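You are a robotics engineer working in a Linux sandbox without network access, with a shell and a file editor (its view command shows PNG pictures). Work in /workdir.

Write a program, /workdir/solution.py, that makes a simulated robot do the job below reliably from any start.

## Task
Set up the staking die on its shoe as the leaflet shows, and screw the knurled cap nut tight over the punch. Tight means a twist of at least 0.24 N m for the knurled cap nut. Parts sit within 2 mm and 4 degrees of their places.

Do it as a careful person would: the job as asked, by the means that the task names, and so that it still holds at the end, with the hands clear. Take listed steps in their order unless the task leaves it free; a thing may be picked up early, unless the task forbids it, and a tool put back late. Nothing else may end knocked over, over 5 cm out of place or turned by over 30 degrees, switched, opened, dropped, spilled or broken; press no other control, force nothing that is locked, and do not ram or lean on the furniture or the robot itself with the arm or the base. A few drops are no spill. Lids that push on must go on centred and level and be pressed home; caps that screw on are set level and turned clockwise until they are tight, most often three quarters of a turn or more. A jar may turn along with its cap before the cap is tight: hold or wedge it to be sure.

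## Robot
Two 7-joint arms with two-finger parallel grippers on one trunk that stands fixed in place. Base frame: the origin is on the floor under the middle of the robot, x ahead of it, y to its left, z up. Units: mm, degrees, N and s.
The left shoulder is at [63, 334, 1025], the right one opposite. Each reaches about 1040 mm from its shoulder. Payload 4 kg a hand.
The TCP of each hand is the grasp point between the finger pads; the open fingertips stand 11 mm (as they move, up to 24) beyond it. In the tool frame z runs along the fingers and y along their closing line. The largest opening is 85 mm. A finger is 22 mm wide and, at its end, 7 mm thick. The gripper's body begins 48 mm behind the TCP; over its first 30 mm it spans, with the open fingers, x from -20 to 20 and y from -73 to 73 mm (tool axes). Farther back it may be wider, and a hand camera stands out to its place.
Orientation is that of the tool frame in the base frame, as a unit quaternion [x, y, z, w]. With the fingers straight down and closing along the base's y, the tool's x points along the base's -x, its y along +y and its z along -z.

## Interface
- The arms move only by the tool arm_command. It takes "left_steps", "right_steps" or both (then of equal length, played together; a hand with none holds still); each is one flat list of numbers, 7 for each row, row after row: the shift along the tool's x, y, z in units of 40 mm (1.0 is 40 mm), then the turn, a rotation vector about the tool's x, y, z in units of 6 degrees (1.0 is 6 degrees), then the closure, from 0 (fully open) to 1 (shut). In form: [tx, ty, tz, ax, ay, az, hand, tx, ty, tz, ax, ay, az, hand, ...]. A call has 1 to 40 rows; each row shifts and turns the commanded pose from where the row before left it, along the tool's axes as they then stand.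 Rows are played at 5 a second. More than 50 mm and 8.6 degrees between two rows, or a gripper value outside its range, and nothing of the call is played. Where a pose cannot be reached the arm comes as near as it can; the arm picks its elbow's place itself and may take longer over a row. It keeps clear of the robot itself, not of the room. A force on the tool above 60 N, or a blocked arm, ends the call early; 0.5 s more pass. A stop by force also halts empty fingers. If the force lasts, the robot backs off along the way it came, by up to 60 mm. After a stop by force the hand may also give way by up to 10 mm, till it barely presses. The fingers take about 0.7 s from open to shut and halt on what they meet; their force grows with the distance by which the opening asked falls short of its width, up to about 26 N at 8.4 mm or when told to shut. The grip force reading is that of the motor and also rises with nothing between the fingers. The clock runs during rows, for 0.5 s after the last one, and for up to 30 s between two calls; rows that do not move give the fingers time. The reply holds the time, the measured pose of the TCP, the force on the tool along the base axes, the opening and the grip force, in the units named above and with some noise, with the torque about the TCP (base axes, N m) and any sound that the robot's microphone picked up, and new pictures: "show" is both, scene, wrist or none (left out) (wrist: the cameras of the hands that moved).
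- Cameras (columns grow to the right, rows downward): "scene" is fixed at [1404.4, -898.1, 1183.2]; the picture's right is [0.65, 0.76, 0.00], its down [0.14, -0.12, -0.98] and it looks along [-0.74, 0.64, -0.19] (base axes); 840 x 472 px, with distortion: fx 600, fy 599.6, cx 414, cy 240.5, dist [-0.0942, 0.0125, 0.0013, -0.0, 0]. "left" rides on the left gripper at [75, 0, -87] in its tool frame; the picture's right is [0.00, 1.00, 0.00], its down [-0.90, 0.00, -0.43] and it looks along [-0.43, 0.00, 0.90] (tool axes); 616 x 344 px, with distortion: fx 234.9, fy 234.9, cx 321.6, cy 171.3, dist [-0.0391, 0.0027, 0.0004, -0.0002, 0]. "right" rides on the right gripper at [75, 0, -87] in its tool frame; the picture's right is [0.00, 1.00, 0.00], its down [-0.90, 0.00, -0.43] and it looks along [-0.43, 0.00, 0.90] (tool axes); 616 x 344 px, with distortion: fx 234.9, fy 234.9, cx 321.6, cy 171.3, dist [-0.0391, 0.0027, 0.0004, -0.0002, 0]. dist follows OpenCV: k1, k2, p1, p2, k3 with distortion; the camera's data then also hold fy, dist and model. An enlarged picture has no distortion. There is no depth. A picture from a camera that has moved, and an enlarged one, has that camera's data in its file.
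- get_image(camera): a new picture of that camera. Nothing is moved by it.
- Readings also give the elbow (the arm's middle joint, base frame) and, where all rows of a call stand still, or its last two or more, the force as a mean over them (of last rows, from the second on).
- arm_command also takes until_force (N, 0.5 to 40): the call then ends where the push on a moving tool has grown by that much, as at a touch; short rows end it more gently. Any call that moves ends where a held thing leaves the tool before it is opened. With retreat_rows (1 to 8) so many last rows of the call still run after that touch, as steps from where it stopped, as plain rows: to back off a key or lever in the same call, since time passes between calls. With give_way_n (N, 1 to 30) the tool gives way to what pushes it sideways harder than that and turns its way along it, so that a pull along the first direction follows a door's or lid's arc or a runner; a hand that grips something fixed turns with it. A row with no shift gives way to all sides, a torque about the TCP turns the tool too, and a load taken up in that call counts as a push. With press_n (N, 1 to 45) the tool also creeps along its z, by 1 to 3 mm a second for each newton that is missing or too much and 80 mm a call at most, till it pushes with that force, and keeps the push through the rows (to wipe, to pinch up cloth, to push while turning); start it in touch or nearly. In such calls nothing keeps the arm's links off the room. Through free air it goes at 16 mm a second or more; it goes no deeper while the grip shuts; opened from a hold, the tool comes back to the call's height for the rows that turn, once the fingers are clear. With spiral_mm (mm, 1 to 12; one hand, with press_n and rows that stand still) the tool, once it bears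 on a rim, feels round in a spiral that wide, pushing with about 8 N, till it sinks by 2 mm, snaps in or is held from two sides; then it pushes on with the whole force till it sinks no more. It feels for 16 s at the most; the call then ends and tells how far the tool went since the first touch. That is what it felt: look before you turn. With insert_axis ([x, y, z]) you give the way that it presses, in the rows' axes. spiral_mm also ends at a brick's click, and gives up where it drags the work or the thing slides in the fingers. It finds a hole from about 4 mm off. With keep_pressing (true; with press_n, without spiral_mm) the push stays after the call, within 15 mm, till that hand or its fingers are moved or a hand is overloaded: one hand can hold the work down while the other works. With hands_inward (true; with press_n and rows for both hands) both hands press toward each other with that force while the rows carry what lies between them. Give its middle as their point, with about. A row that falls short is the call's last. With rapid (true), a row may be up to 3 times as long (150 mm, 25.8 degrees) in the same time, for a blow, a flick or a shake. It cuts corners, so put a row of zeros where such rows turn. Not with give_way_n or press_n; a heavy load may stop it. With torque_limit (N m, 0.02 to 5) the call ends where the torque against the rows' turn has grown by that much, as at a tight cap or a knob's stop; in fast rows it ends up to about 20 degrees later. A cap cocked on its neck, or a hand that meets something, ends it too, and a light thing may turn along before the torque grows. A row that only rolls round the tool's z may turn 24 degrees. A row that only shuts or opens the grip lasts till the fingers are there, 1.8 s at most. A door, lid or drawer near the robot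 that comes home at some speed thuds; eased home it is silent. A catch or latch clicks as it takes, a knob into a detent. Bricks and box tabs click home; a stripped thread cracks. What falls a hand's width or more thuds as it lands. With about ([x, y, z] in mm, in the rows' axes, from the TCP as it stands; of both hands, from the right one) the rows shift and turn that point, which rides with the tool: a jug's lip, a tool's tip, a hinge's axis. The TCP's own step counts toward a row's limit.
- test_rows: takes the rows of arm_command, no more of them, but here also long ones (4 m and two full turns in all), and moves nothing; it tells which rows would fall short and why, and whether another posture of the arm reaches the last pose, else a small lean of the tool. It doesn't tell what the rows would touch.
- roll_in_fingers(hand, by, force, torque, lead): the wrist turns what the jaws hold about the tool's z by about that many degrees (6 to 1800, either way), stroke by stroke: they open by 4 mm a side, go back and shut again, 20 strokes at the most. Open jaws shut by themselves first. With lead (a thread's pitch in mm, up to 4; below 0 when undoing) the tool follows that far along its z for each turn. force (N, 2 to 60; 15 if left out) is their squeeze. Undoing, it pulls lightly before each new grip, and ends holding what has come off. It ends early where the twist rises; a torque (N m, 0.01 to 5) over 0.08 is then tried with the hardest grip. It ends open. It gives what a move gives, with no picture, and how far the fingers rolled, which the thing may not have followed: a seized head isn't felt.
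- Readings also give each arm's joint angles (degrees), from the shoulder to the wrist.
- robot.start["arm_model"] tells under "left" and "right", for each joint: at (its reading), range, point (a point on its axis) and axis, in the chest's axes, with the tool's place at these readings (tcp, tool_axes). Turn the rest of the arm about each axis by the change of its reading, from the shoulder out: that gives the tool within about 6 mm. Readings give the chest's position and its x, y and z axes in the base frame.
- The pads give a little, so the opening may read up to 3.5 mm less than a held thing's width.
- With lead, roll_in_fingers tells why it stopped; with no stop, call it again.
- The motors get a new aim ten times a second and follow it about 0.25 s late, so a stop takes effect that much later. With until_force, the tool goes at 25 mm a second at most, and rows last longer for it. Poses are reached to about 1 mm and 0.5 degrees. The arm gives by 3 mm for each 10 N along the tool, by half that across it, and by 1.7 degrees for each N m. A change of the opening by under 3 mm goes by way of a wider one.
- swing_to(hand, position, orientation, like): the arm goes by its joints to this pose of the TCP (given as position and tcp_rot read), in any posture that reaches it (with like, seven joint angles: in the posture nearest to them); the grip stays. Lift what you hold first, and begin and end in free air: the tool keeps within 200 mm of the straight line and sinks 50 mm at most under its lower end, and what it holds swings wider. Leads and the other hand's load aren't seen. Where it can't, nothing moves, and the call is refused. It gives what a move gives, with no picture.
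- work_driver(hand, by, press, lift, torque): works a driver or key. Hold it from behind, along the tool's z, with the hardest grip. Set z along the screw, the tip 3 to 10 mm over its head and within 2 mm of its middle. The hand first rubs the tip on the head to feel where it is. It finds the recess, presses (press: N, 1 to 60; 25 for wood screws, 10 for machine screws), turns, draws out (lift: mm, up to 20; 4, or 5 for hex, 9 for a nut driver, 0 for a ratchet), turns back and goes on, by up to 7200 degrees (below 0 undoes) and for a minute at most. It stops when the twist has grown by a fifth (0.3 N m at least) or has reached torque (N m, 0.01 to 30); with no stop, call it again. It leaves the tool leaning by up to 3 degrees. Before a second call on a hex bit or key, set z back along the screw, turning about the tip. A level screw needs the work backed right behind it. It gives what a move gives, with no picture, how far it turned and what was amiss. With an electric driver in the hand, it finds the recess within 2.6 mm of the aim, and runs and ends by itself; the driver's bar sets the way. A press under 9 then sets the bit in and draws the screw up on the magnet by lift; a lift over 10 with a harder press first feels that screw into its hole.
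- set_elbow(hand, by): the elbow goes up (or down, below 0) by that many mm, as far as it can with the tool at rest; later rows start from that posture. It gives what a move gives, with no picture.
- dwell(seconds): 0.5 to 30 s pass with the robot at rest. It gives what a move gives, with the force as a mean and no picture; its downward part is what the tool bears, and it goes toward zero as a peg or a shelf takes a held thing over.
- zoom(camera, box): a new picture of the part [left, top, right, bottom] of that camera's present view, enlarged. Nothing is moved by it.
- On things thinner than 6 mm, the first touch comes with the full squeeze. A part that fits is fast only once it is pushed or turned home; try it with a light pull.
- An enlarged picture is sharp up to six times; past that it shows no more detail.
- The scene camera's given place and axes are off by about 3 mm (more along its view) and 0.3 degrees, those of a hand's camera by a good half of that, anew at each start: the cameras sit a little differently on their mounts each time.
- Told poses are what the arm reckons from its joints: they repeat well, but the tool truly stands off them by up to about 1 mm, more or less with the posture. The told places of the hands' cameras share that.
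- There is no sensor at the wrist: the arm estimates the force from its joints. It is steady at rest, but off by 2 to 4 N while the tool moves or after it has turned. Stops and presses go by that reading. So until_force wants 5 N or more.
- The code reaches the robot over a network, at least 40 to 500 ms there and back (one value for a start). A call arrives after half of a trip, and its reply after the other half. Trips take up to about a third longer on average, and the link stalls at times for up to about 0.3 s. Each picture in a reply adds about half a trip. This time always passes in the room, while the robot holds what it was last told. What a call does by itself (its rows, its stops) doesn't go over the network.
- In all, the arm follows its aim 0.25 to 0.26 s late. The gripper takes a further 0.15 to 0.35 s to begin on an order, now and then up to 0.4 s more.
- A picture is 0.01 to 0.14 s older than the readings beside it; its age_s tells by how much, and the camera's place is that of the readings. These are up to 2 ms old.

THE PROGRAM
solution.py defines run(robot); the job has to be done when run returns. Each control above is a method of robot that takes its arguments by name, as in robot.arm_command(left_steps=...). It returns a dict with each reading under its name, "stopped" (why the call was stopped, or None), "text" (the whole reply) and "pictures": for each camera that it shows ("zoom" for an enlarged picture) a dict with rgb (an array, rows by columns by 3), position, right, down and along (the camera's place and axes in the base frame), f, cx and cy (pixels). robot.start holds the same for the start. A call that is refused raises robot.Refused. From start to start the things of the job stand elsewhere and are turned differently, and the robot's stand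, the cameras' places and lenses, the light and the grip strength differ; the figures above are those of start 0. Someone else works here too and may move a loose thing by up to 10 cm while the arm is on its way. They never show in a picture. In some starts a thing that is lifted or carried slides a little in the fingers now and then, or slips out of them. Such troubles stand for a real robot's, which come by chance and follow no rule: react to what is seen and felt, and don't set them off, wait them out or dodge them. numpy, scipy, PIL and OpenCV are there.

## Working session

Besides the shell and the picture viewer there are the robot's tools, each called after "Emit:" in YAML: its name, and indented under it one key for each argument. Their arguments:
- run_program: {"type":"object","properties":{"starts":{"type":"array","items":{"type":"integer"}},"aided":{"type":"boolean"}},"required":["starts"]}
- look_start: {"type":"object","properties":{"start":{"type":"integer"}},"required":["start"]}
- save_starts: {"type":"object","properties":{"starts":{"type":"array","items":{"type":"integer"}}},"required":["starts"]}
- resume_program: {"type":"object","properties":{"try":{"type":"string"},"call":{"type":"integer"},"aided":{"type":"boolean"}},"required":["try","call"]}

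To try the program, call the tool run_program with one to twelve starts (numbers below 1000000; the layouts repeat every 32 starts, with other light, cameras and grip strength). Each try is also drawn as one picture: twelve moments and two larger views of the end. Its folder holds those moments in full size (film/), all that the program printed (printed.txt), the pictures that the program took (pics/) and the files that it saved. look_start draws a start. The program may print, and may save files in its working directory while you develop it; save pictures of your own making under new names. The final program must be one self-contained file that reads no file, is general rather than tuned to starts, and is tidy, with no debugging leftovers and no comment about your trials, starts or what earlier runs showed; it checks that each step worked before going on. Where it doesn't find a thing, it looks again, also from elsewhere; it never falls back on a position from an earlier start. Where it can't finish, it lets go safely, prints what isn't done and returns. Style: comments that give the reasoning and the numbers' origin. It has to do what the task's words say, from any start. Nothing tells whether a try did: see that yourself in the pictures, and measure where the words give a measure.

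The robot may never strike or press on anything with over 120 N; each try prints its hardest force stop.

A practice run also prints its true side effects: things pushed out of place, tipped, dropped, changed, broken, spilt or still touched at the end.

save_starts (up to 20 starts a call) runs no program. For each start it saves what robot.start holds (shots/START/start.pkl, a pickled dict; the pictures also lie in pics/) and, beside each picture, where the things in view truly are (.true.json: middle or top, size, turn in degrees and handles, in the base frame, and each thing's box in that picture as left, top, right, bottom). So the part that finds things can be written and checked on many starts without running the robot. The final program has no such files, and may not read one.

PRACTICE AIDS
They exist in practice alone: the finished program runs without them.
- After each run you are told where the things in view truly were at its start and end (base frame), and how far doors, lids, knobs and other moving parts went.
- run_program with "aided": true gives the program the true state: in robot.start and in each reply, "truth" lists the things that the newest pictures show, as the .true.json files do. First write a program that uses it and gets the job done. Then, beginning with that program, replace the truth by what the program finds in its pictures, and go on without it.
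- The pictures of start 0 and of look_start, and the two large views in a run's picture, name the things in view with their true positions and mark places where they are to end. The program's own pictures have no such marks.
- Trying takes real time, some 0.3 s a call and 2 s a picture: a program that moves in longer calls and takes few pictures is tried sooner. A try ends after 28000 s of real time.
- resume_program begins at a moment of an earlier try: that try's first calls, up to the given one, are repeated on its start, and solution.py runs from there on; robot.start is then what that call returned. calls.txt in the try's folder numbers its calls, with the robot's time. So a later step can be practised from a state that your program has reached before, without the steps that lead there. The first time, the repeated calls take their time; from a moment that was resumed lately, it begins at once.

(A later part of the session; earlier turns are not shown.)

```bash
cd /workdir && cat src/30_pictures* src/40_search*
```

```text
# ---------------------------------------------------------------------------
# Pictures, and fitting a shape's edges to theirs
# ---------------------------------------------------------------------------

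def told_pose(picture):
    axes = np.column_stack([picture["right"], picture["down"], picture["along"]])
    return pose(Rotation.from_matrix(axes).as_matrix(), picture["position"])


class Mount:
    """How a camera truly sits, seen from its told pose."""

    def __init__(self):
        self.error = np.eye(4)


class View:
    """An enlarged (so undistorted) picture: its edges to a fraction of a pixel, and its classes of colour."""

    def __init__(self, picture, mount, covers=np.zeros((0, 4))):
        self.rgb, self.f = picture["rgb"], picture["f"]
        self.centre = np.array([picture["cx"], picture["cy"]])
        self.size = np.array(self.rgb.shape[1::-1])
        self.told, self.mount = told_pose(picture), mount
        self.covers = covers  # the fingers, as balls
        smooth = cv2.GaussianBlur(self.rgb.astype(np.float32), (0, 0), 0.9)
        self.find_edges(smooth)
        self.class_colours(smooth)

    def find_edges(self, smooth):
        gy, gx = np.gradient(smooth, axis=(0, 1))
        xx, xy, yy = (gx * gx).sum(2), (gx * gy).sum(2), (gy * gy).sum(2)
        slope = np.sqrt((xx + yy + np.hypot(xx - yy, 2 * xy)) / 2)
        grain = max(np.quantile(slope, 0.35), 0.3)  # most of any picture is flat
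        v, u = np.nonzero(slope > 2.7 * grain)
        way = np.arctan2(2 * xy[v, u], xx[v, u] - yy[v, u]) / 2
        normal, here = np.column_stack([np.cos(way), np.sin(way)]), slope[v, u]
        back, on = (ndimage.map_coordinates(slope, [v + s * normal[:, 1], u + s * normal[:, 0]], order=1, cval=1e9)
                    for s in (-1, 1))
        crest = (here > back) & (here >= on)
        offset = (on - back)[crest] / (4 * here - 2 * back - 2 * on)[crest]
        self.normals = normal[crest]
        self.edgels = np.column_stack([u, v])[crest] + offset[:, None] * self.normals
        self.strengths = 1 - 2.2 * grain / here[crest]
        self.strong = np.flatnonzero(self.strengths > 0.55)

    def class_colours(self, smooth):
        """The bench's hue lies near 147 degrees, the collars' near 3, the nest's near 18 and the brass's near 45."""
        hue, saturation, value = cv2.split(cv2.cvtColor(smooth, cv2.COLOR_RGB2HSV))
        hue, vivid = (hue + 20) % 360 - 20, saturation * value / (value + 15)  # noise tints the darkest pixels
        classes = {"green": (hue > 95) & (hue < 180) & (vivid > 0.14), "red": (hue < 12) & (vivid > 0.3),
                   "orange": (hue < 32) & (vivid > 0.3), "brass": (hue <= 95) & (vivid > 0.27),
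                   "other": vivid > 0.35, "bleached": value > 240, "grey": value > 90}
        self.tints = np.select(list(classes.values()), [TINTS.index(name) for name in classes]).astype(np.uint8)

    @cached_property
    def gaps(self):
        """For eight directions, every pixel's distance (in quarter pixels) from a strong edge that runs that way."""
        blank = np.ones((8, *self.size[::-1]), np.uint8)
        u, v = np.round(self.edgels[self.strong]).astype(int).T
        way = np.floor(heading(self.normals[self.strong]) / 22.5).astype(int) + 4
        blank[way % 8, v, u] = blank[(way + 1) % 8, v, u] = 0
        return np.array([np.minimum(4 * cv2.distanceTransform(b, cv2.DIST_L2, 3), 255) for b in blank], np.uint8)

    @property
    def camera(self):
        return self.told @ self.mount.error

    @property
    def eye(self):
        return self.camera[:3, 3]

    def project(self, points):
        local = (points - self.eye) @ self.camera[:3, :3]
        return self.centre + self.f * local[..., :2] / np.maximum(local[..., 2:], 1)

    def rays(self, pixels):
        flat = (pixels - self.centre) / self.f
        return np.concatenate([flat, np.ones_like(flat[..., :1])], -1) @ self.camera[:3, :3].T

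    def inside(self, pixels):
        return np.all((pixels > 2) & (pixels < self.size - 3), -1)

    def tints_at(self, points):
        """The class of colour in which each point shows, and whether it is in the picture at all."""
        pixels = self.project(points)
        index = np.clip(pixels + 0.5, 0, self.size - 1).astype(int)
        return self.tints[index[..., 1], index[..., 0]], self.inside(pixels)

    def frames(self, centres, radius):
        """Which balls of this radius reach into the picture."""
        depth = (centres - self.eye) @ self.camera[:3, 2]
        beyond = (np.abs(self.project(centres) - self.size / 2) - self.size / 2).max(-1)
        return (depth > 30) & (beyond * depth < radius * self.f)

    def sees(self, points, others=()):
        """Which points are in the picture, hidden neither by the fingers nor by the other things."""
        balls = self.covers[:, :3] - self.eye
        along = unit(points - self.eye) @ balls.T
        touched = (along ** 2 > (balls ** 2).sum(1) - self.covers[:, 3] ** 2) & (along > 0)
        covered = (touched & (along < np.linalg.norm(points - self.eye, axis=1)[:, None])).any(1)
        seen = self.inside(self.project(points)) & ~covered
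        for thing in others:
            seen[seen] = ~thing.hides(points[seen], self.eye)
        return seen

    def edges_of(self, shape, T, others=()):
        edges = shape.edges(carry(inverse(T), self.eye[None])[0])
        return edges[self.sees(carry(T, edges[:, :3]), others)]

    def likeness(self, shape, T, blur):
        """For many poses at once: how much of the shape's sketch lies within `blur` mm of an edge, and in view."""
        centres = shape.centre(T)
        sketch = shape.sketch(((self.eye - centres)[:, None] @ T[:, :3, :3])[:, 0])
        local = (inverse(self.camera) @ T).astype(np.float32)
        (x, y, z), (dx, dy, dz) = (np.moveaxis(local[:, :3, :3] @ np.swapaxes(part, 1, 2), 1, 0)
                                   for part in (sketch[..., :3], sketch[..., 3:]))
        z = np.maximum(z + local[:, 2, 3:], 1)
        x, y = (x + local[:, 0, 3:]) / z, (y + local[:, 1, 3:]) / z
        way = (np.arctan2(dy - y * dz, dx - x * dz) * (8 / np.pi) + 8.5).astype(int) % 8
        u, v = ((a * self.f + float(c + 0.5)).astype(int) for a, c in zip((x, y), self.centre))
        inside = (u > 2) & (v > 2) & (u < self.size[0] - 3) & (v < self.size[1] - 3)
        gap = self.gaps[way, v * inside, u * inside] / (4 * np.maximum(float(blur * self.f) / z, 1.2))
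        tints, shown = self.tints_at(carry(T, shape.filling))
        colour = ((shape.tints[tints] * shown).sum(1) + 0.5) / (shown.sum(1) + 1)
        return (np.maximum(1 - gap ** 2 / 4, 0) ** 2 * inside).mean(1) * colour, inside.mean(1)

    def match(self, edges, T, step, reach):
        """Pair each edgel within reach (mm) with the nearest model edge that runs its way.

        Metal shows only some of its edges at a time. Going from the picture to
        the model, the missing ones pull at nothing. Gives, for each pair, the
        model point, the gap in mm, the direction in space that closes it, and
        the mm of edge that the pair stands for.
        """
        points = carry(T, edges[:, :3])
        pixels = self.project(points)
        along = unit(self.project(points + 0.1 * edges[:, 3:6] @ T[:3, :3].T) - pixels)
        across = along[:, ::-1] * [-1, 1]
        scale = self.f / np.maximum((points - self.eye) @ self.camera[:3, 2], 1)
        far = np.median(scale) * (reach + step)
        near = np.flatnonzero(np.all((self.edgels > pixels.min(0) - far) & (self.edgels < pixels.max(0) + far), 1))
        tree = cKDTree(pixels)
        near = near[tree.query(self.edgels[near], distance_upper_bound=1.5 * far)[1] < len(pixels)]
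        _, index = tree.query(self.edgels[near], 6)
        gap = (self.edgels[near, None] - pixels[index]) / scale[index, None]
        off, slid = (gap * across[index]).sum(2), np.abs((gap * along[index]).sum(2))
        askew = np.abs((self.normals[near, None] * along[index]).sum(2))
        cost = np.where((askew < 0.42) & (slid < 0.75 * step + 0.3 * reach), np.abs(off) + 0.2 * slid, np.inf)
        good = np.flatnonzero(cost.min(1) < reach + 0.1 * step)
        best = cost[good].argmin(1)
        index, off, askew = index[good, best], off[good, best], askew[good, best]
        n = across[index]
        way = np.column_stack([n, -(n * (pixels[index] - self.centre)).sum(1) / self.f]) @ self.camera[:3, :3].T
        weight = self.strengths[near[good]] * (1 - (askew / 0.45) ** 2) / scale[index]
        return index, off, way, weight

    def bears_out(self, shape, T, edges, others):
        """For each of these edges of the shape, from 0 to 1: how well it shows, on a thing of the right colour."""
        blur = max(0.3, np.linalg.norm(shape.centre(T) - self.eye) / self.f)
        index, off, _, weight = self.match(edges, T, shape.step, 2.5 * blur)
        borne = np.bincount(index, weight * np.exp(-0.5 * (off / blur) ** 2), len(edges)) / (0.7 * shape.step)
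        filling = carry(T, shape.filling)
        colour = np.append(shape.tints[self.tints_at(filling)[0]][self.sees(filling, others)], 0.8).mean()
        return colour * np.minimum(ndimage.uniform_filter1d(borne, 3), 1)


# share: of the shape's edges, how much shows. merit: mm of edge explained, less a little for each one missing.
Sighting = namedtuple("Sighting", "pose share merit")
LEVEL = (0.05, 0.05, 20, 20, 20, 20)  # leeway of a thing that stands flat


def fit(shape, T, views, others=(), within=2.0, slack=0.3, leeway=(20,) * 6, axes=np.eye(3), mounts=(),
        size_known=0.4):
    """Refine a pose that is right to about `within` mm, and with it the given camera mounts.

    `leeway` is how far the pose may be off: in degrees about and in mm along
    the given axes. Each view gets a shift of its own: `slack` mm across it,
    and along it as much as makes the shape look `size_known` mm larger or
    smaller, so that depth comes from where the views cross.
    """
    def weights(frame, spreads):
        return frame @ np.diag(np.asarray(spreads, float) ** -2) @ frame.T

    ranges = [np.linalg.norm(shape.centre(T) - view.eye) for view in views]
    # A hand's camera is told to about 1.7 mm and 0.17 degrees.
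    prior = block_diag(weights(axes, leeway[:3]), weights(axes, leeway[3:]),
                       *[weights(pointing(shape.centre(T) - view.eye)[:3, :3],
                                 (slack, slack, slack + size_known * far / shape.size.max()))
                         for view, far in zip(views, ranges)],
                       *[weights(np.eye(6), [0.17] * 3 + [1.7] * 3) for _ in mounts])
    total, first_mount = np.zeros(len(prior)), 6 + 3 * len(views)
    shifts = total[6:first_mount].reshape(-1, 3)
    for level, width in enumerate(np.geomspace(within, 0.12, 6)):
        if level in (0, 3):
            edges = [view.edges_of(shape, T, others) for view in views]
            useful = [i for i in range(len(views)) if len(edges[i]) >= 12]
        for _ in range(3):
            middle = shape.centre(T)
            H, g = prior.copy(), -prior @ total
            for i in useful:
                view, own = views[i], np.r_[0:6, 6 + 3 * i:9 + 3 * i]
                blur = max(width, 0.7 * ranges[i] / view.f)
                index, off, way, weight = view.match(edges[i], shift(shifts[i]) @ T, shape.step, 2.5 * blur)
                points = carry(T, edges[i][index, :3])
                J = np.hstack([np.radians(np.cross(points - middle, way)), way, way])
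                if view.mount in mounts:
                    own = np.r_[own, first_mount + 6 * mounts.index(view.mount) + np.arange(6)]
                    back = -view.camera[:3, :3]
                    J = np.hstack([J, np.radians(np.cross(points - view.eye, way)) @ back, way @ back])
                weight = weight * np.exp(-0.5 * (off / blur) ** 2) / (0.1 + 4 * blur ** 2)
                H[np.ix_(own, own)] += J.T @ (J * weight[:, None])
                g[own] += J.T @ (weight * off)
            step = np.linalg.solve(H, g)
            total += step
            T = shift(middle + step[3:6]) @ turn(step[:3]) @ shift(-middle) @ T
            for mount, by in zip(mounts, step[first_mount:].reshape(-1, 6)):
                mount.error = mount.error @ shift(by[3:]) @ turn(by[:3])
    borne = np.concatenate([[]] + [views[i].bears_out(shape, shift(shifts[i]) @ T, edges[i], others) for i in useful])
    return Sighting(T, borne.sum() / (len(borne) + 0.15 * len(shape.rims)), shape.step * (borne - 0.15).sum())


# ---------------------------------------------------------------------------
# Finding things
# ---------------------------------------------------------------------------

def likeness(shape, T, views, blur):
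    """Share of the shape's edges that the views bear out, for many poses; one that is barely in view gets less."""
    found, shown = np.zeros(len(T)), np.full(len(T), 0.4)
    centres = shape.centre(T)
    for view in views:
        framed = view.frames(centres, shape.size.max() / 3)
        if framed.any():
            here = view.likeness(shape, T[framed], blur)
            found[framed] += here[0]
            shown[framed] += here[1]
    return found / shown


def guess_from_edges(shape, clues, floor, count):
    """Poses that lay a random edge of the shape on a random clue (a line of sight and the plane of its edge).

    That leaves the way it rests and its height to chance: flat on the bench
    for half of them, the others propped up on something.
    """
    eye, ray, plane = np.split(clues[RANDOM.integers(len(clues), size=count)], 3, 1)
    propped = shape.loose * RANDOM.choice([0, 1, 3], count, p=[0.5, 0.35, 0.15])
    T = turn(RANDOM.normal(0, 9, (count, 3)), propped) @ shape.rests[RANDOM.integers(len(shape.rests), size=count)]
    edge = shape.sketch(T[:, 2, :3])[np.arange(count), RANDOM.integers(shape.sketches.shape[1], size=count)]
    along = (T[:, :3, :3] @ edge[:, 3:, None])[..., 0]
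    slant = -plane[:, 2] * along[:, 2] / (np.hypot(*plane[:, :2].T) * np.hypot(*along[:, :2].T) + 1e-9)
    aside = RANDOM.choice([-1, 1], count) * np.degrees(np.arccos(np.clip(slant, -1, 1)))
    T = turn(Z, heading(plane) - heading(along) + aside) @ T
    point = (T[:, :3, :3] @ edge[:, :3, None])[..., 0]
    height = RANDOM.normal(floor, 0.5 if shape.loose else 6, count) + propped ** 1.5 * RANDOM.uniform(0, 16, count)
    height += point[:, 2] - shape.lowest(T)
    T[:, :3, 3] = eye + ray * ((height - eye[:, 2]) / ray[:, 2])[:, None] - point
    return T


def jiggle(shape, T, by):
    """Random poses near these, moved by about `by` mm at the shape's ends; what stands fixed stays level."""
    centres = shape.centre(T)
    step = RANDOM.normal(0, by, (len(T), 6)) * (RANDOM.random((len(T), 6)) < 0.6)
    step *= 1 if shape.loose else [0, 0, 1, 1, 1, 0.5]
    return shift(centres + step[:, 3:]) @ turn(step[:, :3], np.degrees(2.5 / shape.size.max())) @ shift(-centres) @ T


def turned_over(shape, T):
    """Guesses round a pose that are turned over or end for end: such poses look much alike."""
    flips = turn(np.vstack([np.zeros(3), np.eye(3)]) if shape.loose else np.array([0 * Z, Z]), 180)
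    if shape.round:
        flips = np.concatenate([flips, turn(turn(Z, np.arange(0, 360, 30))[:, :3, 0], 90)])
    poses = T @ shift(shape.middle) @ flips @ shift(-shape.middle)
    return jiggle(shape, poses[RANDOM.integers(len(poses), size=2000)], 3.0)


def alike(shape, T, other):
    """Which poses are much the same as the other one."""
    near = np.linalg.norm(shape.centre(T) - shape.centre(other), axis=-1) < 0.2 * shape.size.max()
    return near & (angle(T[..., :3, 2], other[:3, 2]) < 25) & (shape.loose | (T[..., :3, 0] @ other[:3, 0] > 0))


def climb(shape, T, views):
    """Let the likeliest guesses settle on the edges, ever fewer of them ever more finely; gives the distinct best."""
    blurs = np.geomspace(1.5 + shape.size.max() / 60, 0.7 + shape.size.max() / 300, 8)
    score = likeness(shape, T, views, blurs[0])
    for blur, count in zip(blurs, (500, 250, 120, 60, 30, 16, 10, 8)):
        order, kept = np.argsort(-score), []
        while count <= 60 and len(order) and len(kept) < count:
            kept.append(order[0])
            order = order[~alike(shape, T[order], T[order[0]])]
        T = T[kept or order[:count]]
        for _ in range(1 if count > 120 else 3):
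            brood = np.repeat(T, 6 if count > 60 else 20, 0)
            brood = np.concatenate([T[:, None], jiggle(shape, brood, 0.7 * blur).reshape(len(T), -1, 4, 4)], 1)
            score = likeness(shape, brood.reshape(-1, 4, 4), views, blur).reshape(len(T), -1)
            T, score = brood[np.arange(len(T)), score.argmax(1)], score.max(1)
    order = np.argsort(-score)
    return T[order], score[order]


def bench_height(views):
    """The height at which the views agree best on where the bench's green ends."""
    def discord(z):
        points = grid(np.arange(200, 1000, 7), np.arange(-450, 450, 7), [z])
        tints, shown = np.array([view.tints_at(points) for view in views]).transpose(1, 0, 2)
        green, shown = (shown * (tints == GREEN)).sum(0, dtype=float), shown.sum(0, dtype=float)
        return ((green * (shown - green)).sum() + 50) / ((green * (shown - 1)).sum() + 1)
    return min(min(np.arange(560, 960, 20), key=discord) + np.arange(-14, 15, 2), key=discord)


def clues_in(view, floor, things):
    """Eye, line of sight and plane of each strong edge near the bench's green that none of the things explains."""
    green = cv2.erode((view.tints == GREEN).astype(np.uint8), np.ones((5, 5)))
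    away = cv2.distanceTransform(1 - green, cv2.DIST_L2, 3) * (view.eye[2] - floor) / view.f
    unclaimed = ((away < 120) | (view.size[0] * (view.eye[2] - floor) / view.f < 300)).astype(np.uint8)
    for thing in things:
        if thing.shape is LEAFLET:  # its drawings would pass for parts
            outline = cv2.convexHull(view.project(carry(thing.pose, LEAFLET.corners)).astype(np.int32))
            cv2.polylines(cv2.fillConvexPoly(unclaimed, outline, 0), [outline], True, 0, 12)
        elif view.frames(thing.centre, thing.shape.size.max() / 2):
            reach = (1 + thing.shape.step / 2) * view.f / np.linalg.norm(thing.centre - view.eye)
            for u, v in view.project(carry(thing.pose, view.edges_of(thing.shape, thing.pose)[:, :3])):
                cv2.circle(unclaimed, (round(u), round(v)), round(reach), 0, -1)
    at, normals = view.edgels[view.strong], view.normals[view.strong]
    rays, ahead = view.rays(at), view.rays(at + normals[:, ::-1] * [-1, 1])
    keep = (unclaimed[tuple(at.astype(int).T[::-1])] > 0) & (rays[:, 2] < -0.1)
    return np.hstack([0 * rays + view.eye, rays, unit(np.cross(rays, ahead))])[keep]
```

```bash
cd /workdir && cat src/45_bench* src/50_kin* src/60_arm*
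```

```text
class Bench:
    """What is known of the bench and of all that stands on it."""

    CELL, CORNER, CELLS = 4, np.array([60, -600]), (290, 320)  # a map of all that the hands can reach

    def __init__(self, level):
        self.level, self.things = level, []
        self.cells = grid(*map(np.arange, self.CELLS)) * self.CELL + self.CORNER
        self.bare, self.strange = np.zeros((2, len(self.cells)), bool)
        self.inland = np.zeros(self.CELLS)  # mm from the bench's edge
        self.clutter = []  # (height, map of distances) of things that have no model
        self.lost_at = {}  # by shape: where a missing part was seen last
        self.walls = []  # (normal, offset)

    def others(self, *skip):
        return [thing for thing in self.things if thing not in skip]

    def lose(self, thing):
        self.things.remove(thing)
        self.lost_at.setdefault(thing.shape, thing.centre)

    def read(self, chart, points):
        index = np.clip((points[..., :2] - self.CORNER) / self.CELL + 0.5, 0, np.subtract(self.CELLS, 1)).astype(int)
        return chart[index[..., 0], index[..., 1]]

    def room(self, balls, skip=()):
        """For sets of balls (..., n, 4): how far each set stays from everything, up to 25 mm."""
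        flat = balls.reshape(-1, 4)
        points, radii = flat[:, :3], flat[:, 3]
        above = points[:, 2] - self.level
        gap = np.min([above] + [offset - points @ normal for normal, offset in self.walls], 0)
        for height, distances in self.clutter:
            gap = np.minimum(gap, np.hypot(self.read(distances, points), np.maximum(above - height, 0)))
        gap -= radii
        for thing in self.others(*skip):
            corners = carry(thing.pose, thing.shape.corners)
            near = np.flatnonzero(points[:, 2] - radii < corners[:, 2].max() + 25)
            gap[near] = np.minimum(gap[near], thing.room(flat[near]))
        return np.minimum(gap.reshape(balls.shape[:-1]).min(-1), 25)

    def chart(self, views):
        """Note where the views show bare bench, and where something that no known thing explains."""
        points = as_balls(self.cells, self.level)
        bare, strange = np.zeros_like(self.bare), np.zeros_like(self.bare)
        for view in views:
            tints, shown = view.tints_at(points)
            bare |= shown & (tints == GREEN)
        self.bare |= ndimage.binary_opening(bare.reshape(self.CELLS), iterations=3).ravel()
        outline = cv2.convexHull(np.argwhere(self.bare.reshape(self.CELLS))[:, ::-1].astype(np.int32))
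        top = cv2.fillConvexPoly(np.zeros(self.CELLS, np.uint8), outline, 1)
        self.inland = ndimage.distance_transform_edt(np.pad(top, 1))[1:-1, 1:-1] * self.CELL
        doubtful = (self.inland.ravel() > 15) & ~bare
        for thing in self.things:
            doubtful[doubtful] = thing.room(as_balls(points[doubtful])) > 10
        for view in views:
            strange[doubtful] |= view.sees(points[doubtful], self.things)
        self.strange = (self.strange & doubtful) | strange
        blobs, _ = ndimage.label(ndimage.binary_opening(self.strange.reshape(self.CELLS), np.ones((4, 4))))
        areas = np.bincount(blobs.ravel())[blobs] * (blobs > 0) * self.CELL ** 2
        # A small thing is taken for as tall as a collar, one larger than a hand for as tall as the leaflet.
        self.clutter = [(height, ndimage.distance_transform_edt(areas <= least) * self.CELL)
                        for least, height in ((0, 42), (12000, 270)) if areas.max() > least]

    def find(self, shape, views, near, radius, skip=(), hint=None):
        """The best sighting of a shape within a radius of a point. `skip` are things that may have moved.

        The search is random, so it goes on till a good sighting has stood for two more rounds.
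        """
        others = self.others(*skip)

        def possible(T, give):
            filling = as_balls(carry(T, shape.filling[:8]))
            good = np.linalg.norm((shape.centre(T) - near)[:, :2], axis=1) < radius
            good &= shape.lowest(T) > self.level - give - (3 if shape.loose else 25)
            for thing in others:
                good &= thing.shape is not shape or ~alike(shape, T, thing.pose)
                good[good] = thing.room(filling[good].reshape(-1, 4)).reshape(-1, 8).mean(1) > -give
            good[good] = self.room(carry_balls(T[good], shape.balls[::8]), skip) < 20  # nothing floats
            return good

        def refine(T):
            framing = [view for view in views if view.frames(shape.centre(T), shape.size.max() / 3)]
            return fit(shape, T, framing, others, 1 + shape.step / 2, leeway=(20,) * 6 if shape.loose else LEVEL)

        clues = np.vstack([clues_in(view, self.level, others) for view in views])
        aside = np.linalg.norm(np.cross(near - clues[:, :3], unit(clues[:, 3:6])), axis=1)
        clues = clues[aside < radius + shape.size.max() / 2]
        best = Sighting(None, 0.0, -1e9) if hint is None else refine(hint)
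        sightings, stood = [best], 0
        for _ in range(7 if len(clues) > 10 else 0):
            guesses = guess_from_edges(shape, clues, self.level, min(4000 + 2 * len(clues), 16000))
            if best.share > 0 and stood == 0:
                guesses = turned_over(shape, best.pose)
            guesses = guesses[possible(guesses, 3)]
            if len(guesses):
                poses, scores = climb(shape, guesses, views)
                scores *= possible(poses, 1)
                sightings += map(refine, poses[scores > 0.7 * scores.max()][:4 if shape.loose else 2])
            clearest, before = max(sighting.share for sighting in sightings), best
            best = max((s for s in sightings if s.share >= 0.75 * clearest), key=lambda s: s.merit)
            stood = 0 if best.merit > 1.1 * before.merit + 5 else stood + 1
            if stood >= 2 and best.share > 0.85 * shape.usual:
                break
        return best


# ---------------------------------------------------------------------------
# Arm kinematics
# ---------------------------------------------------------------------------

class Kinematics:
    """One arm, from the joint axes that robot.start tells."""

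    def __init__(self, start, side):
        model = start["arm_model"][side]
        chest = pose(np.array(start["chest axes"]).T, start["chest position"])
        self.low, self.high = np.array(model["range"]).T
        self.points = carry(chest, np.array(model["point"]))
        self.axes = unit(np.array(model["axis"]) @ chest[:3, :3].T)
        self.tool = chest @ pose(Rotation.from_matrix(np.array(model["tool_axes"]).T).as_matrix(), model["tcp"])
        # Wound back to all joints at zero the arm stands straight up, with
        # its joints about z, y, z, y, z, y, z.
        self.tool, self.points, self.axes = (a[0] for a in self.forward(-np.array([model["at"]])))
        self.sense = np.sign(self.axes.sum(1))
        self.shoulder = np.append(self.points[0, :2], self.points[1, 2])
        self.lengths = np.diff([*self.points[[1, 3, 5], 2], self.tool[2, 3]])

    def forward(self, q):
        """Tool poses, joint places and joint axes for postures q (n, 7)."""
        T = np.tile(np.eye(4), (len(q), 1, 1))
        points, axes = [], []
        for point, axis, by in zip(self.points, self.axes, q.T):
            points.append(T[:, :3, :3] @ point + T[:, :3, 3])
            axes.append(T[:, :3, :3] @ axis)
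            T = T @ shift(point) @ turn(axis, by) @ shift(-point)
        return T @ self.tool, np.stack(points, 1), np.stack(axes, 1)

    def follow(self, q, goals, rounds=5):
        """The postures nearest to q that reach the goals, as rows would find them."""
        for _ in range(rounds + 1):
            T, points, axes = self.forward(q)
            twist = Rotation.from_matrix(goals[:, :3, :3] @ np.swapaxes(T[:, :3, :3], 1, 2)).as_rotvec()
            error = np.hstack([(goals[:, :3, 3] - T[:, :3, 3]) / 300, twist])  # 300 mm count as a radian
            J = np.concatenate([np.cross(axes, T[:, None, :3, 3] - points) / 300, axes], 2)
            step = J @ np.linalg.solve(np.swapaxes(J, 1, 2) @ J + 1e-3 * np.eye(6), error[..., None])
            q = q + np.clip(np.degrees(step[..., 0]), -20, 20)
        return np.where(np.linalg.norm(error, axis=1, keepdims=True) < 0.003, q, 999.0)

    def trace(self, posture, path):
        return self.follow(np.tile(posture, (len(path), 1)), path, 8)

    def solve(self, goals, swivel):
        """Elbow-up postures for the goals, the elbow swung aside by swivel degrees.

        This is the closed form for a ball shoulder and wrist. The real joints
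        are offset by a few mm; follow() takes that out.
        """
        upper, fore, hand = self.lengths
        reach = goals[:, :3, 3] - hand * goals[:, :3, 2] - self.shoulder
        far = np.clip(np.linalg.norm(reach, axis=1), 200, upper + fore - 2)
        way = unit(reach)
        up = unit(Z - way * way[:, 2:])
        up = (turn(way, np.broadcast_to(swivel, len(way)))[:, :3, :3] @ up[..., None])[..., 0]
        lift = np.arccos((upper ** 2 + far ** 2 - fore ** 2) / (2 * upper * far))[:, None]
        bend = np.degrees(np.arccos((far ** 2 - upper ** 2 - fore ** 2) / (2 * upper * fore)))
        along, hinge = way * np.cos(lift) + up * np.sin(lift), np.cross(up, way)
        at_elbow = np.stack([np.cross(hinge, along), hinge, along], 2)
        at_wrist = np.swapaxes(at_elbow @ turn(Y, bend)[:, :3, :3], 1, 2) @ goals[:, :3, :3] @ self.tool[:3, :3].T
        q = np.column_stack([*self.ball_joint(at_elbow), bend, *self.ball_joint(at_wrist)])
        leans_back = np.abs(q[:, 2]) > 90  # the shoulder gets there without turning about
        q[leans_back, :3] = (q[leans_back, :3] * [1, -1, 1] + [0, 180, 0]) % 360 - 180
        return q * self.sense

    @staticmethod
    def ball_joint(R):
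        return heading(R[:, :, 2]), angle(R[:, :, 2], Z), heading(R[:, 2] * [-1, 1, 1])

    def room(self, q):
        """Degrees left to the nearest joint end, a stretched elbow or a straight wrist."""
        return np.minimum(np.minimum(q - self.low, self.high - q).min(-1), np.minimum(q[..., 3] - 12, q[..., 5] - 5))

    def balls(self, q):
        """Upper arm, forearm and wrist as balls, for postures (n, 7)."""
        joints = self.forward(q)[1]
        shoulder, elbow, wrist = (joints[:, None, i] for i in (1, 3, 5))
        share = np.linspace(0.3, 1, 5)[:, None]
        return as_balls(np.hstack([shoulder + share * (elbow - shoulder), elbow + share * (wrist - elbow)]), 68.0)


# ---------------------------------------------------------------------------
# Moving an arm
# ---------------------------------------------------------------------------

class Mishap(Exception):
    """A step went wrong in a way that a new look and a new try may mend."""


class Stuck(Exception):
    """The job can't go on."""


LENS = shift([75, 0, -87])  # the hand camera's place in the tool frame
CAMERA = LENS @ turn(Y, -25.5) @ turn(Z, 90)
SIGHT = LENS @ turn(Y, -14)  # its z runs through the part of the picture that the fingers leave free
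TRUNK = np.vstack([grid([0], [0], np.arange(760, 1700, 60), [50]), grid([63], [-334, 334], [800, 880, 960], [60])])


class Arm:
    """One arm with its hand and camera."""

    def __init__(self, robot, side, bench):
        self.robot, self.side, self.bench = robot, side, bench
        self.kinematics, self.mount = Kinematics(robot.start, side), Mount()
        self.outward = np.sign(self.kinematics.shoulder[1])
        self.other = None
        self.closure = 0.0
        self.load = None  # a Thing in the fingers
        self.held, self.span = None, None  # its pose in the tool frame, and its width between the pads
        # The idle hand waits in front of its shoulder, higher than anything on the bench.
        self.rest = shift([320, 370 * self.outward, 1110]) @ turn(Y, -10) @ turn(X, 180)
        self.note(robot.start)
        # Until the room has been seen, the arm goes hardly further out than it stands at the start.
        balls = self.balls(self.joints[None])[0]
        bench.walls.append((self.outward * Y, max((self.outward * balls[:, 1] + balls[:, 3]).max() + 20, 475)))

    def note(self, reply):
        def reading(name):
            return np.array(reply[f"{self.side}_{name}"], float)

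        self.pose = pose(Rotation.from_quat(reading("tcp_rot")).as_matrix(), reading("position"))
        self.joints, self.width = reading("joint angles"), reading("grip_width")
        self.force, self.moment, self.squeeze = reading("force"), reading("moment"), reading("grasp_force")

    def after(self, reply):
        """Take in the reply to a move. True if it ended at a touch or a twist that was asked for."""
        width = self.width
        self.note(reply)
        why = reply["stopped"] or ""
        if self.load:
            self.load.pose = self.pose @ self.held
            if "left the tool" in why or self.width < 0.5 * width:
                self.bench.lose(self.load)
                self.load = None
                raise Mishap("it slipped out of the fingers")
        if why and "asked" not in why:
            raise Mishap(why)
        return bool(why)

    def play(self, poses, **options):
        """Go through the poses, one row each. True if a touch ended it."""
        for first in range(0, len(poses), 40):
            path = np.concatenate([[self.pose], poses[first:first + 40]])
            steps = inverse(path[:-1]) @ path[1:]
            twists = Rotation.from_matrix(steps[:, :3, :3]).as_rotvec(degrees=True)
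            rows = np.column_stack([steps[:, :3, 3] / 40, twists / 6, np.full(len(steps), self.closure)])
            if self.after(self.robot.arm_command(**{f"{self.side}_steps": rows.ravel().tolist()}, **options)):
                return True
        return False

    def line(self, goal, mm=35.0, **options):
        return self.play(between(self.pose, goal, mm), **options)

    def creep(self, goal, mm=3.0, force=10):
        """Feel the way to a pose; gives how far short it ends.

        The force is only an estimate and now and then tells of a touch where
        there is none, so a touch counts once a second go gets no further.
        """
        short = np.inf
        for _ in range(6):
            touched = self.line(goal, mm, until_force=force)
            before, short = short, np.linalg.norm((goal - self.pose)[:3, 3])
            if not touched or short < 1.5 or short > before - 1 or self.force @ unit((self.pose - goal)[:3, 3]) > force:
                break
        return short

    def grip(self, width):
        self.closure = float(np.clip(1 - width / 85, 0, 1))
        self.play([self.pose] * 2)

    def zoom(self, box):
        picture = self.robot.zoom(camera=self.side, box=[float(edge) for edge in box])["pictures"]["zoom"]
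        fingers = finger_balls(self.width, fingertip(self.width)) + [0, 0, 0, 0.7]
        return View(picture, self.mount, carry_balls(self.pose, fingers))

    def picture(self, points, margin):
        """An enlarged view of the points with a margin (mm) round them."""
        lens = self.robot.start["pictures"][self.side]
        size = np.array(lens["rgb"].shape[1::-1])
        local = carry(inverse(self.pose @ CAMERA), points)
        depth = np.maximum(local[:, 2:], 30)
        flat = np.vstack([(local[:, :2] - margin) / depth, (local[:, :2] + margin) / depth])
        pixels = np.clip(flat * lens["f"] + [lens["cx"], lens["cy"]], 0, size)
        half = size * max((np.ptp(pixels, axis=0) / size).max(), 1 / 6) / 2
        middle = np.clip((pixels.min(0) + pixels.max(0)) / 2, half, size - half)
        return self.zoom([*(middle - half), *(middle + half)])

    def take(self, part, span):
        """Note that the fingers hold a part. The pads have centred it and turned its faces flat to them."""
        held = inverse(self.pose) @ part.pose
        across = held[1, :3]  # the closing line, in the part's frame
        square = across * [1, 1, 0] if part.shape.round and abs(across[2]) < 0.5 else np.round(across)
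        pinch = shift(fingertip(span) * Z)
        self.held = pinch @ pointing(Y, held[:3, :3] @ square) @ inverse(pinch) @ held
        self.load, self.span = part, span

    def balls(self, q):
        load = [carry_balls(self.held, self.load.shape.balls)] if self.load else []
        hand = carry_balls(self.kinematics.forward(q)[0], np.vstack([hand_balls(self.width), *load]))
        return np.hstack([hand, self.kinematics.balls(q)])

    def room(self, q):
        """For each posture: how far arm, hand and load stay from the room and from the rest of the robot."""
        if self.kinematics.room(q).min() < 0:
            return np.full(len(q), -np.inf)
        balls = self.balls(q)
        robot = np.vstack([TRUNK, self.other.balls(self.other.joints[None])[0, PAD_BALLS::2]])
        outer = balls[:, PAD_BALLS:, None]
        gaps = np.linalg.norm(outer[..., :3] - robot[:, :3], axis=-1) - outer[..., 3] - robot[:, 3]
        return np.minimum(self.bench.room(balls, [self.load]), gaps.min((1, 2)) - 10)

    def can_reach(self, goal):
        return self.room(self.kinematics.trace(self.joints, goal[None]))[0] > 0

    def stances(self, poses, *then):
        """The best posture for each pose from which the poses in `then` are reached too, and its cost."""
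        swivels = np.tile([0, 18, -18, 36, -36], len(poses))
        q = self.kinematics.solve(np.repeat(poses, 5, 0), swivels)
        spare = self.kinematics.room(q)
        for goals in then:
            reached = self.kinematics.solve(np.repeat(goals, 5, 0), swivels)
            spare = np.minimum(spare, self.kinematics.room(reached)) * (np.abs(reached - q).max(1) < 60)
        good = spare > 5
        balls = np.hstack([self.kinematics.balls(q[good]) + [0, 0, 0, 20],
                           carry_balls(np.repeat(poses, 5, 0)[good], BODY_BALLS[-11:])])
        trunk = np.linalg.norm(balls[:, 2:, None, :3] - TRUNK[:, :3], axis=-1) - balls[:, 2:, 3:] - TRUNK[:, 3]
        good[good] = (self.bench.room(balls[:, :10]) > 15) & (trunk.min((1, 2)) > 35)
        cost = np.where(good, (swivels / 60) ** 2 + (np.maximum(35 - spare, 0) / 25) ** 2, np.inf).reshape(-1, 5)
        return q.reshape(-1, 5, 7)[np.arange(len(poses)), cost.argmin(1)], cost.min(1)

    def travel(self, goal, posture=None):
        """Go to a pose through free air: up no more than needed, across, and down."""
        kinematics, start = self.kinematics, self.pose
        posture = kinematics.trace(self.stances(goal[None])[0][0] if posture is None else posture, goal[None])[0]
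        ends = [(start, self.joints), (goal, posture)]
        margins = [min(self.room(q[None])[0] - 1.5, 10) for _, q in ends]
        heights = min(start[2, 3], goal[2, 3]) + np.array([0, 25, 50, 75, 100, 130, 170, 220, 280, 350])
        for detour, height, inward in grid([0, 10, 15, 20, 25, 30], heights, [0, 0.8]):
            tops, legs = [], []
            for T, q in ends:
                home = unit((kinematics.shoulder - T[:3, 3]) * [1, 1, 0])
                tops.append(shift(max(height - T[2, 3], 0) * (Z + inward * home)) @ T)
                legs.append(kinematics.trace(q, between(T, tops[-1], 15)))
            if any(self.room(leg).min() <= margin for leg, margin in zip(legs, margins)):
                continue
            first, last = legs[0][-1], legs[1][-1]
            straight = kinematics.trace(first, between(*tops, 15, 5))
            if np.abs(straight[-1] - last).max() < 12 and self.room(straight).min() > min(margins):
                corners = [start, *tops, goal]
                self.play(np.concatenate([between(A, B, 35) for A, B in zip(corners, corners[1:])]))
                return
            route = [first, RANDOM.normal((first + last) / 2, detour), last] if detour else [first, last]
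            if all(map(self.can_swing, route, route[1:])):
                self.arrive(tops[0])
                if all(map(self.swing, route[1:])):
                    self.arrive(goal)
                    return
        raise Mishap(f"the {self.side} arm found no clear way")

    def arrive(self, goal):
        if np.linalg.norm((goal - self.pose)[:3, 3]) > 2:
            self.line(goal)

    def can_swing(self, first, last):
        """A swing turns all joints evenly, provided that the tool neither sags nor strays far on the way."""
        postures = np.linspace(first, last, 30)
        way = self.kinematics.forward(postures)[0][:, :3, 3]
        sag, stray = min(way[[0, -1], 2]) - way[:, 2].min(), way - np.linspace(way[0], way[-1], 30)
        return sag < 40 and np.linalg.norm(stray, axis=1).max() < 190 and self.room(postures).min() > 18

    def swing(self, posture):
        goal = self.kinematics.forward(posture[None])[0][0]
        try:
            self.after(self.robot.swing_to(hand=self.side, position=goal[:3, 3].tolist(), like=posture.tolist(),
                                           orientation=Rotation.from_matrix(goal[:3, :3]).as_quat().tolist()))
        except self.robot.Refused:
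            return False
        return True

    @property
    def parked(self):
        return np.linalg.norm((self.rest - self.pose)[:3, 3]) < 20

    def park(self):
        if not self.parked:
            self.travel(self.rest)
```

```bash
cd /workdir && cat src/70_grasps* src/80_eyes*
```

```text
# ---------------------------------------------------------------------------
# Choosing grasps
# ---------------------------------------------------------------------------

# For each way to hold a shape: the tool's pose in the shape's frame, the width between the pads, and a cost.
Grips = namedtuple("Grips", "poses widths costs")


def pinches(shape, width, frame, half, cost=0.0, leans=np.arange(-180, 180, 7.5)):
    """All ways to pinch a shape by one pair of faces; they cost more as the pads cover less.

    `frame` lies midway between the faces with its y along the closing line,
    and `half` is half their size along its x and z.
    """
    tip = fingertip(width)
    lean, depth, aside = grid(leans, [1, 2.5, 4, 6, 9, 12], [0, -6, 6] if shape.round else [0]).T
    tools = turn(Y, lean + 180) @ shift(np.outer(aside, X) + np.outer(depth - tip, Z))
    face = carry(inverse(tools), grid(np.linspace(-1, 1, 9) * half[0], [0], np.linspace(-1, 1, 9) * half[1]))
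    covered = ((np.abs(face[..., 0]) < 11.5) & (face[..., 2] < tip)).mean(1)
    hand = carry_balls(frame @ tools, hand_balls(width)[PAD_BALLS:])
    good = (covered > 0.5) & ((shape.distance(hand[..., :3], holes=False) - hand[..., 3]).min(1) > 1)
    costs = cost + 8 * (1 - covered) ** 2 + depth / 100 + np.abs(aside) / 8
    return Grips((frame @ tools)[good], np.full(good.sum(), width), costs[good])


def by_the_ends(shape, cost):
    return pinches(shape, shape.size[2], shift(shape.middle) @ turn(X, 90), (5, 5), cost, leans=[0])


# Off its middle, a plate's weight turns it in the fingers; hence the costs.
GRIPS = {shape: Grips(*map(np.concatenate, zip(*ways))) for shape, ways in {
    BUSH: [pinches(BUSH, 28, shift([0, 0, 17.5]), (5, 5.5)), by_the_ends(BUSH, 2)],
    NEST: [pinches(NEST, 56, shift([x, 0, 5]), (11, 5), abs(x) / 10) for x in (0, -15, 15, -30, 30)]
    + [pinches(NEST, 10, shift([0, 21, 5]) @ turn(X, -90), (11, 6), 3)],
    COLLAR: [pinches(COLLAR, 28, shift([0, 0, z]), (5, 10)) for z in (28, 20)] + [by_the_ends(COLLAR, 2)],
    PLATE: [pinches(PLATE, 52, shift([x, 0, 7]), (11, 7), abs(x) / 10) for x in (0, -20, 20, -45, 45)]
    + [pinches(PLATE, 14, shift([x, 16, 7]) @ turn(X, -90), (11, 9), 4) for x in (-32, 32)],
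    PUNCH: [pinches(PUNCH, 18, shift([0, 0, 57]), (4, 5)), pinches(PUNCH, 10, shift([0, 0, 37]), (4, 10), 1),
            by_the_ends(PUNCH, 5)],
    NUT: [pinches(NUT, 35.6, shift([0, 0, 15]), (6, 8)), by_the_ends(NUT, 2)],
}.items()}
LEAST_GAP = 3.5  # between an open finger and the part
LIFT = 30  # how far a part is lifted before it is carried, and lowered on to the bench


def twins(shape, T):
    """The poses in which the shape looks and fits as in T; for a round one, the first has its y level."""
    if not shape.round:
        return T @ turn(Z, [0, 180])
    turned = T @ turn(Z, heading(T[2, :3]) + np.arange(0, 360, 15))
    return np.concatenate([turned, turned @ shift(2 * shape.middle) @ turn(X, 180)]) if shape is COLLAR else turned


def backed_off(tools):
    """Where the hand stands before it reaches in and after it has let go."""
    return tools @ shift([0, 0, -45])


class Site:
    """A pose at which a part is picked up or put down, and what that costs by (arm, grip, twin).

    The costs start as lower bounds, and are worked out for the promising grips only.
    """

    def __init__(self, arms, part, T, rise=LIFT, grips=None):
        self.arms, self.bench, self.part, self.pose, self.rise = arms, arms[0].bench, part, T, rise
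        self.grips = grips or GRIPS[part.shape]
        self.tools = twins(part.shape, T) @ self.grips.poses[:, None]
        widths, which = np.unique(self.grips.widths, return_inverse=True)
        self.hands = np.array([hand_balls(width, LEAST_GAP) for width in widths])[which]
        lowest = (self.hands @ np.swapaxes(as_balls(self.tools[..., 2, :3], -1), 1, 2)).min(1) + self.tools[..., 2, 3]
        lean = angle(self.tools[..., :3, 2], -Z)
        # A punch that is put into its hole by a level hand shows its point and the hole to the camera.
        liked = 70 if part.shape is PUNCH and rise > LIFT else 0
        bound = np.where((lowest > self.bench.level + 1) & (lean < 93), ((lean - liked) / 45) ** 2, np.inf)
        self.costs = np.stack([bound] * len(arms))
        self.postures = np.zeros((*self.costs.shape, 7))
        self.known = np.zeros(len(bound), bool)

    def work_out(self, chosen):
        """The hand must be clear and within reach there, back along its fingers, and on its way up."""
        chosen = chosen[~self.known[chosen]]
        self.known[chosen] = True
        index, twin = np.nonzero(np.isfinite(self.costs[0, chosen]))
        grip = chosen[index]
        tools, room = self.tools[grip, twin], np.full(len(grip), np.inf)
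        for up, back in ((0, 0), (0, 12), (0, 28), (0, 45), (0.15, 0), (0.4, 0), (0.7, 0), (1, 0)):
            good = room > 1
            moved = shift(up * self.rise * Z) @ tools[good] @ shift(-back * Z)
            hands = carry_balls(moved, self.hands[grip[good]])
            room[good] = np.minimum(room[good], self.bench.room(hands, [self.part]))
        good = room > 1
        self.costs[:, grip, twin] += np.where(good, 2.5 / np.maximum(room, 1) ** 1.5, np.inf)
        grip, twin, tools = grip[good], twin[good], tools[good]
        for i, arm in enumerate(self.arms if len(tools) else []):
            self.postures[i, grip, twin], strain = arm.stances(tools, backed_off(tools), shift(self.rise * Z) @ tools)
            self.costs[i, grip, twin] += strain


Move = namedtuple("Move", "cost arm width tool posture", defaults=[None] * 4)


def best_move(pick, put, limit=np.inf):
    """The cheapest grasp that serves at both sites, if it costs less than the limit."""
    while True:
        totals = pick.grips.costs + pick.costs.min(2) + put.costs.min(2)
        order = np.argsort(totals.min(0))[:np.sum(totals.min(0) < limit)]
        if not len(order):
            return Move(np.inf)
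        unknown = ~(pick.known & put.known)[order]
        if not unknown[0]:
            break
        batch = order[unknown][:30]
        pick.work_out(batch)
        put.work_out(batch[np.isfinite(pick.costs[:, batch]).any((0, 2))])
    grip = order[0]
    arm = totals[:, grip].argmin()
    way = np.abs(pick.postures[arm, grip, :, None] - put.postures[arm, grip]).max(2)
    twin = (pick.costs[arm, grip, :, None] + put.costs[arm, grip] + way / 250).min(1).argmin()
    return Move(totals[arm, grip], pick.arms[arm], pick.grips.widths[grip], pick.tools[grip, twin],
                pick.postures[arm, grip, twin])


# ---------------------------------------------------------------------------
# Looking
# ---------------------------------------------------------------------------

def slanted(azimuth, tilt):
    return (turn(Z, azimuth) @ turn(Y, tilt))[..., :3, 2]


class Eyes:
    """Points the hands' cameras, and keeps the bench's things up to date."""

    def __init__(self, arms, bench):
        self.arms, self.bench = arms, bench
        self.shoe = None

    def look(self, points, far, toward, arms, skip=(), avoid=(), wrist=None):
        """Bring a camera about `far` mm from the points, on the side `toward` but not on those in `avoid`."""
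        middle = points.mean(0)
        farther, azimuth, tilt = grid([1, 1.3, 1.7, 2.3], np.arange(0, 360, 30), [8, 20, 32, 45]).T
        ways = slanted(azimuth, tilt)
        eyes = middle + (far * farther)[:, None] * ways
        hidden = np.zeros(len(eyes) * len(points), bool)
        for thing in self.bench.others(*skip):
            hidden |= thing.hides(np.tile(points, (len(eyes), 1)), np.repeat(eyes, len(points), 0))
        cost = angle(ways, toward) / 12 + 2.5 * farther + 5 * hidden.reshape(len(eyes), -1).mean(1)
        for way in avoid:
            cost += np.maximum(35 - angle(ways, way), 0) / 3
        tools = (shift(eyes) @ pointing(ways))[:, None] @ turn(Z, np.arange(0, 360, 30)) @ turn(X, 180) @ inverse(SIGHT)
        tools, cost = tools.reshape(-1, 4, 4), np.repeat(cost, 12)
        hand = np.vstack([finger_balls(85, fingertip(85))[::3], BODY_BALLS])
        choices = []
        for batch in np.array_split(np.argsort(cost), 8):
            if choices and cost[batch[0]] + 1.5 > min(choice[0] for choice in choices):
                break
            batch = batch[self.bench.room(carry_balls(tools[batch], hand)) > 24]
            for arm in arms if len(batch) else []:
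                postures, strain = arm.stances(tools[batch])
                total = cost[batch] + strain + np.abs(postures - arm.joints).max(1) / 70 + 1.5 * arm.parked
                if wrist is not None:
                    total += np.abs(postures[:, 6] - wrist) / 20
                choices += [(total[i], arm, tools[batch[i]], postures[i]) for i in np.flatnonzero(np.isfinite(total))]
        if not choices:
            raise Mishap("no camera can be brought to see it")
        _, arm, tool, posture = min(choices, key=lambda choice: choice[0])
        arm.other.park()
        arm.travel(tool, posture)
        if arm.width < 80:
            arm.grip(85)
        return arm

    def sweep(self):
        """Views of all within reach, from four places of each hand above everything on the bench."""
        views = []
        for station in range(4):
            for arm in sorted(self.arms, key=lambda arm: arm.outward * arm.pose[1, 3]):
                lens = shift([380 + 110 * station, 160 * arm.outward, 1190]) @ turn(Y, -8 - 9 * station) @ turn(X, 180)
                arm.travel(lens @ inverse(LENS))
                views += [arm.zoom([left, 45, left + 257, 188]) for left in (70, 316)]
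        for arm in self.arms:
            arm.park()
        return views

    def add(self, shape, views, near, radius, least=0.65):
        sighting = self.bench.find(shape, views, near, radius)
        if sighting.share < least * shape.usual:
            return None
        self.bench.things.append(Thing(shape, sighting.pose))
        return self.bench.things[-1]

    def survey(self, shapes):
        """Find the bench, the leaflet, the shoe and the racks, and roughly the loose parts."""
        bench, views, ceiling = self.bench, [], self.bench.level
        for _ in range(3):
            bench.level, bench.things = ceiling, []
            views += self.sweep()
            bench.level = bench_height(views)
            ahead = np.array([600, 0, bench.level])
            leaflet = self.add(LEAFLET, views, ahead, 700)
            self.shoe = self.add(SHOE, views, ahead, 500)
            if self.shoe:
                break
        else:
            raise Stuck("the shoe is nowhere to be seen")
        bench.level = self.shoe.pose[2, 3]
        if leaflet:  # on its side the bench meets a wall, 440 mm from the shoe
            back = self.shoe.pose[:3, 1] * np.sign(self.shoe.pose[:3, 1] @ (leaflet.centre - self.shoe.centre))
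            bench.walls = [(back, self.shoe.centre @ back + 435)]
        self.calibrate(views)
        for shape in (PEG_RACK, RIB_RACK):
            self.add(shape, views, self.shoe.centre, 450)
        for shape in sorted(shapes, key=lambda shape: shape.round):
            self.add(shape, views, self.shoe.centre, 420, least=0.5)
        bench.chart(views)

    def calibrate(self, views):
        """Find how the cameras sit: the shoe must show in one place however the hands turn round it."""
        corners, close = carry(self.shoe.pose, SHOE.corners), []
        for arm in self.arms:
            home = heading(arm.kinematics.shoulder - self.shoe.centre)
            for aside, tilt, wrist in ((80, 30, -120), (0, 40, 0), (-80, 30, 120)):
                self.look(corners, 260, slanted(home + aside, tilt), [arm], [self.shoe], wrist=wrist)
                close.append(arm.picture(carry(self.shoe.pose, SHOE.rims[::20, :3]), 5))
        far = [view for view in views if view.frames(self.shoe.centre, 0)]
        sighting = fit(SHOE, self.shoe.pose, close + far, self.bench.others(self.shoe), 5,
                       leeway=LEVEL, mounts=[arm.mount for arm in self.arms])
        self.shoe.pose, self.bench.level = sighting.pose, sighting.pose[2, 3]

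    def inspect(self, part):
        """Look closely at a part from two sides and put its pose right; False if it isn't there."""
        shape, centre, close, wide = part.shape, part.centre, [], []
        nearest = min((arm.kinematics.shoulder - centre for arm in self.arms), key=np.linalg.norm)
        lying = shape.round and abs(part.pose[2, 2]) < 0.7  # then look at both of its ends
        across = heading(part.pose[:3, 2]) if lying else heading(nearest) + RANDOM.uniform(70, 110)
        for azimuth in (across, across + 180):
            arm = self.look(carry(part.pose, shape.balls[::6, :3]), 210, slanted(azimuth, 28), self.arms, [part],
                            [view.eye - centre for view in close])
            close.append(arm.picture(carry(part.pose, shape.corners), 12))
            wide.append(arm.picture(centre[None], 110))
        sighting = self.bench.find(shape, close, centre, 12 + shape.size.max() / 4, [part], part.pose)
        found = sighting.share > 0.55 * shape.usual
        if found:
            part.pose = sighting.pose
        else:
            self.bench.lose(part)
        self.bench.chart(wide)
        return found

    def check_load(self, arm):
        """See how the part sits in the fingers: it can have slid along the pads and turned about the closing line."""
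        part, shape = arm.load, arm.load.shape
        view = arm.picture(carry(arm.pose @ arm.held, shape.corners), 10)
        pinch = shift((fingertip(arm.span) - 5) * Z)
        x, z, tilt = grid(np.arange(-10, 11, 1.0), np.arange(-10, 11, 2.0), np.arange(-36, 37, 3.0)).T
        slid = arm.pose @ pinch @ shift(np.column_stack([x, 0 * x, z])) @ turn(Y, tilt) @ inverse(pinch) @ arm.held
        scores = likeness(shape, slid, [view], 0.8)
        sighting = max((fit(shape, T, [view], self.bench.others(part), 1.5, 0.1, (0.5, 20, 0.5, 10, 1, 10),
                            arm.pose[:3, :3], size_known=0.05) for T in (arm.pose @ arm.held, slid[scores.argmax()])),
                       key=lambda s: s.merit)
        if sighting.share < 0.4 * shape.usual:
            raise Mishap("it does not show in the fingers as it should")
        part.pose, arm.held = sighting.pose, inverse(arm.pose) @ sighting.pose

    def views_round(self, centre):
        """Two views of the bench round a point."""
        patch, views = np.append(centre[:2], self.bench.level + 15) + grid([-70, 0, 70], [-70, 0, 70], [0]), []
        for azimuth in RANDOM.uniform(0, 360) + np.array([0, 180]):
            arm = self.look(patch, 340, slanted(azimuth, 22), self.arms, avoid=[view.eye - centre for view in views])
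            views.append(arm.picture(patch, 50))
        return views

    def candidates(self, shape, settled):
        """Where a part may be: where it was, then round that place, then anywhere on the bench."""
        yield from [thing for thing in self.bench.others(*settled) if thing.shape is shape][-1:]
        for _ in range(2):
            for centre in [self.bench.lost_at[shape]] if shape in self.bench.lost_at else []:
                yield self.add(shape, self.views_round(centre), centre, 260, least=0.5)
            yield self.add(shape, self.sweep(), self.shoe.centre, 520, least=0.45)
            for centre in carry(self.shoe.pose, grid([0, -200, 200], [-100, 100], [0])):
                yield self.add(shape, self.views_round(centre), centre, 260, least=0.5)

    def locate(self, shape, settled):
        """A part of this shape that is not among the settled ones, freshly and closely seen."""
        for part in self.candidates(shape, settled):
            if part and self.inspect(part):
                self.bench.lost_at.pop(shape, None)
                return part
        raise Stuck(f"the {shape.name} is nowhere to be seen")
```

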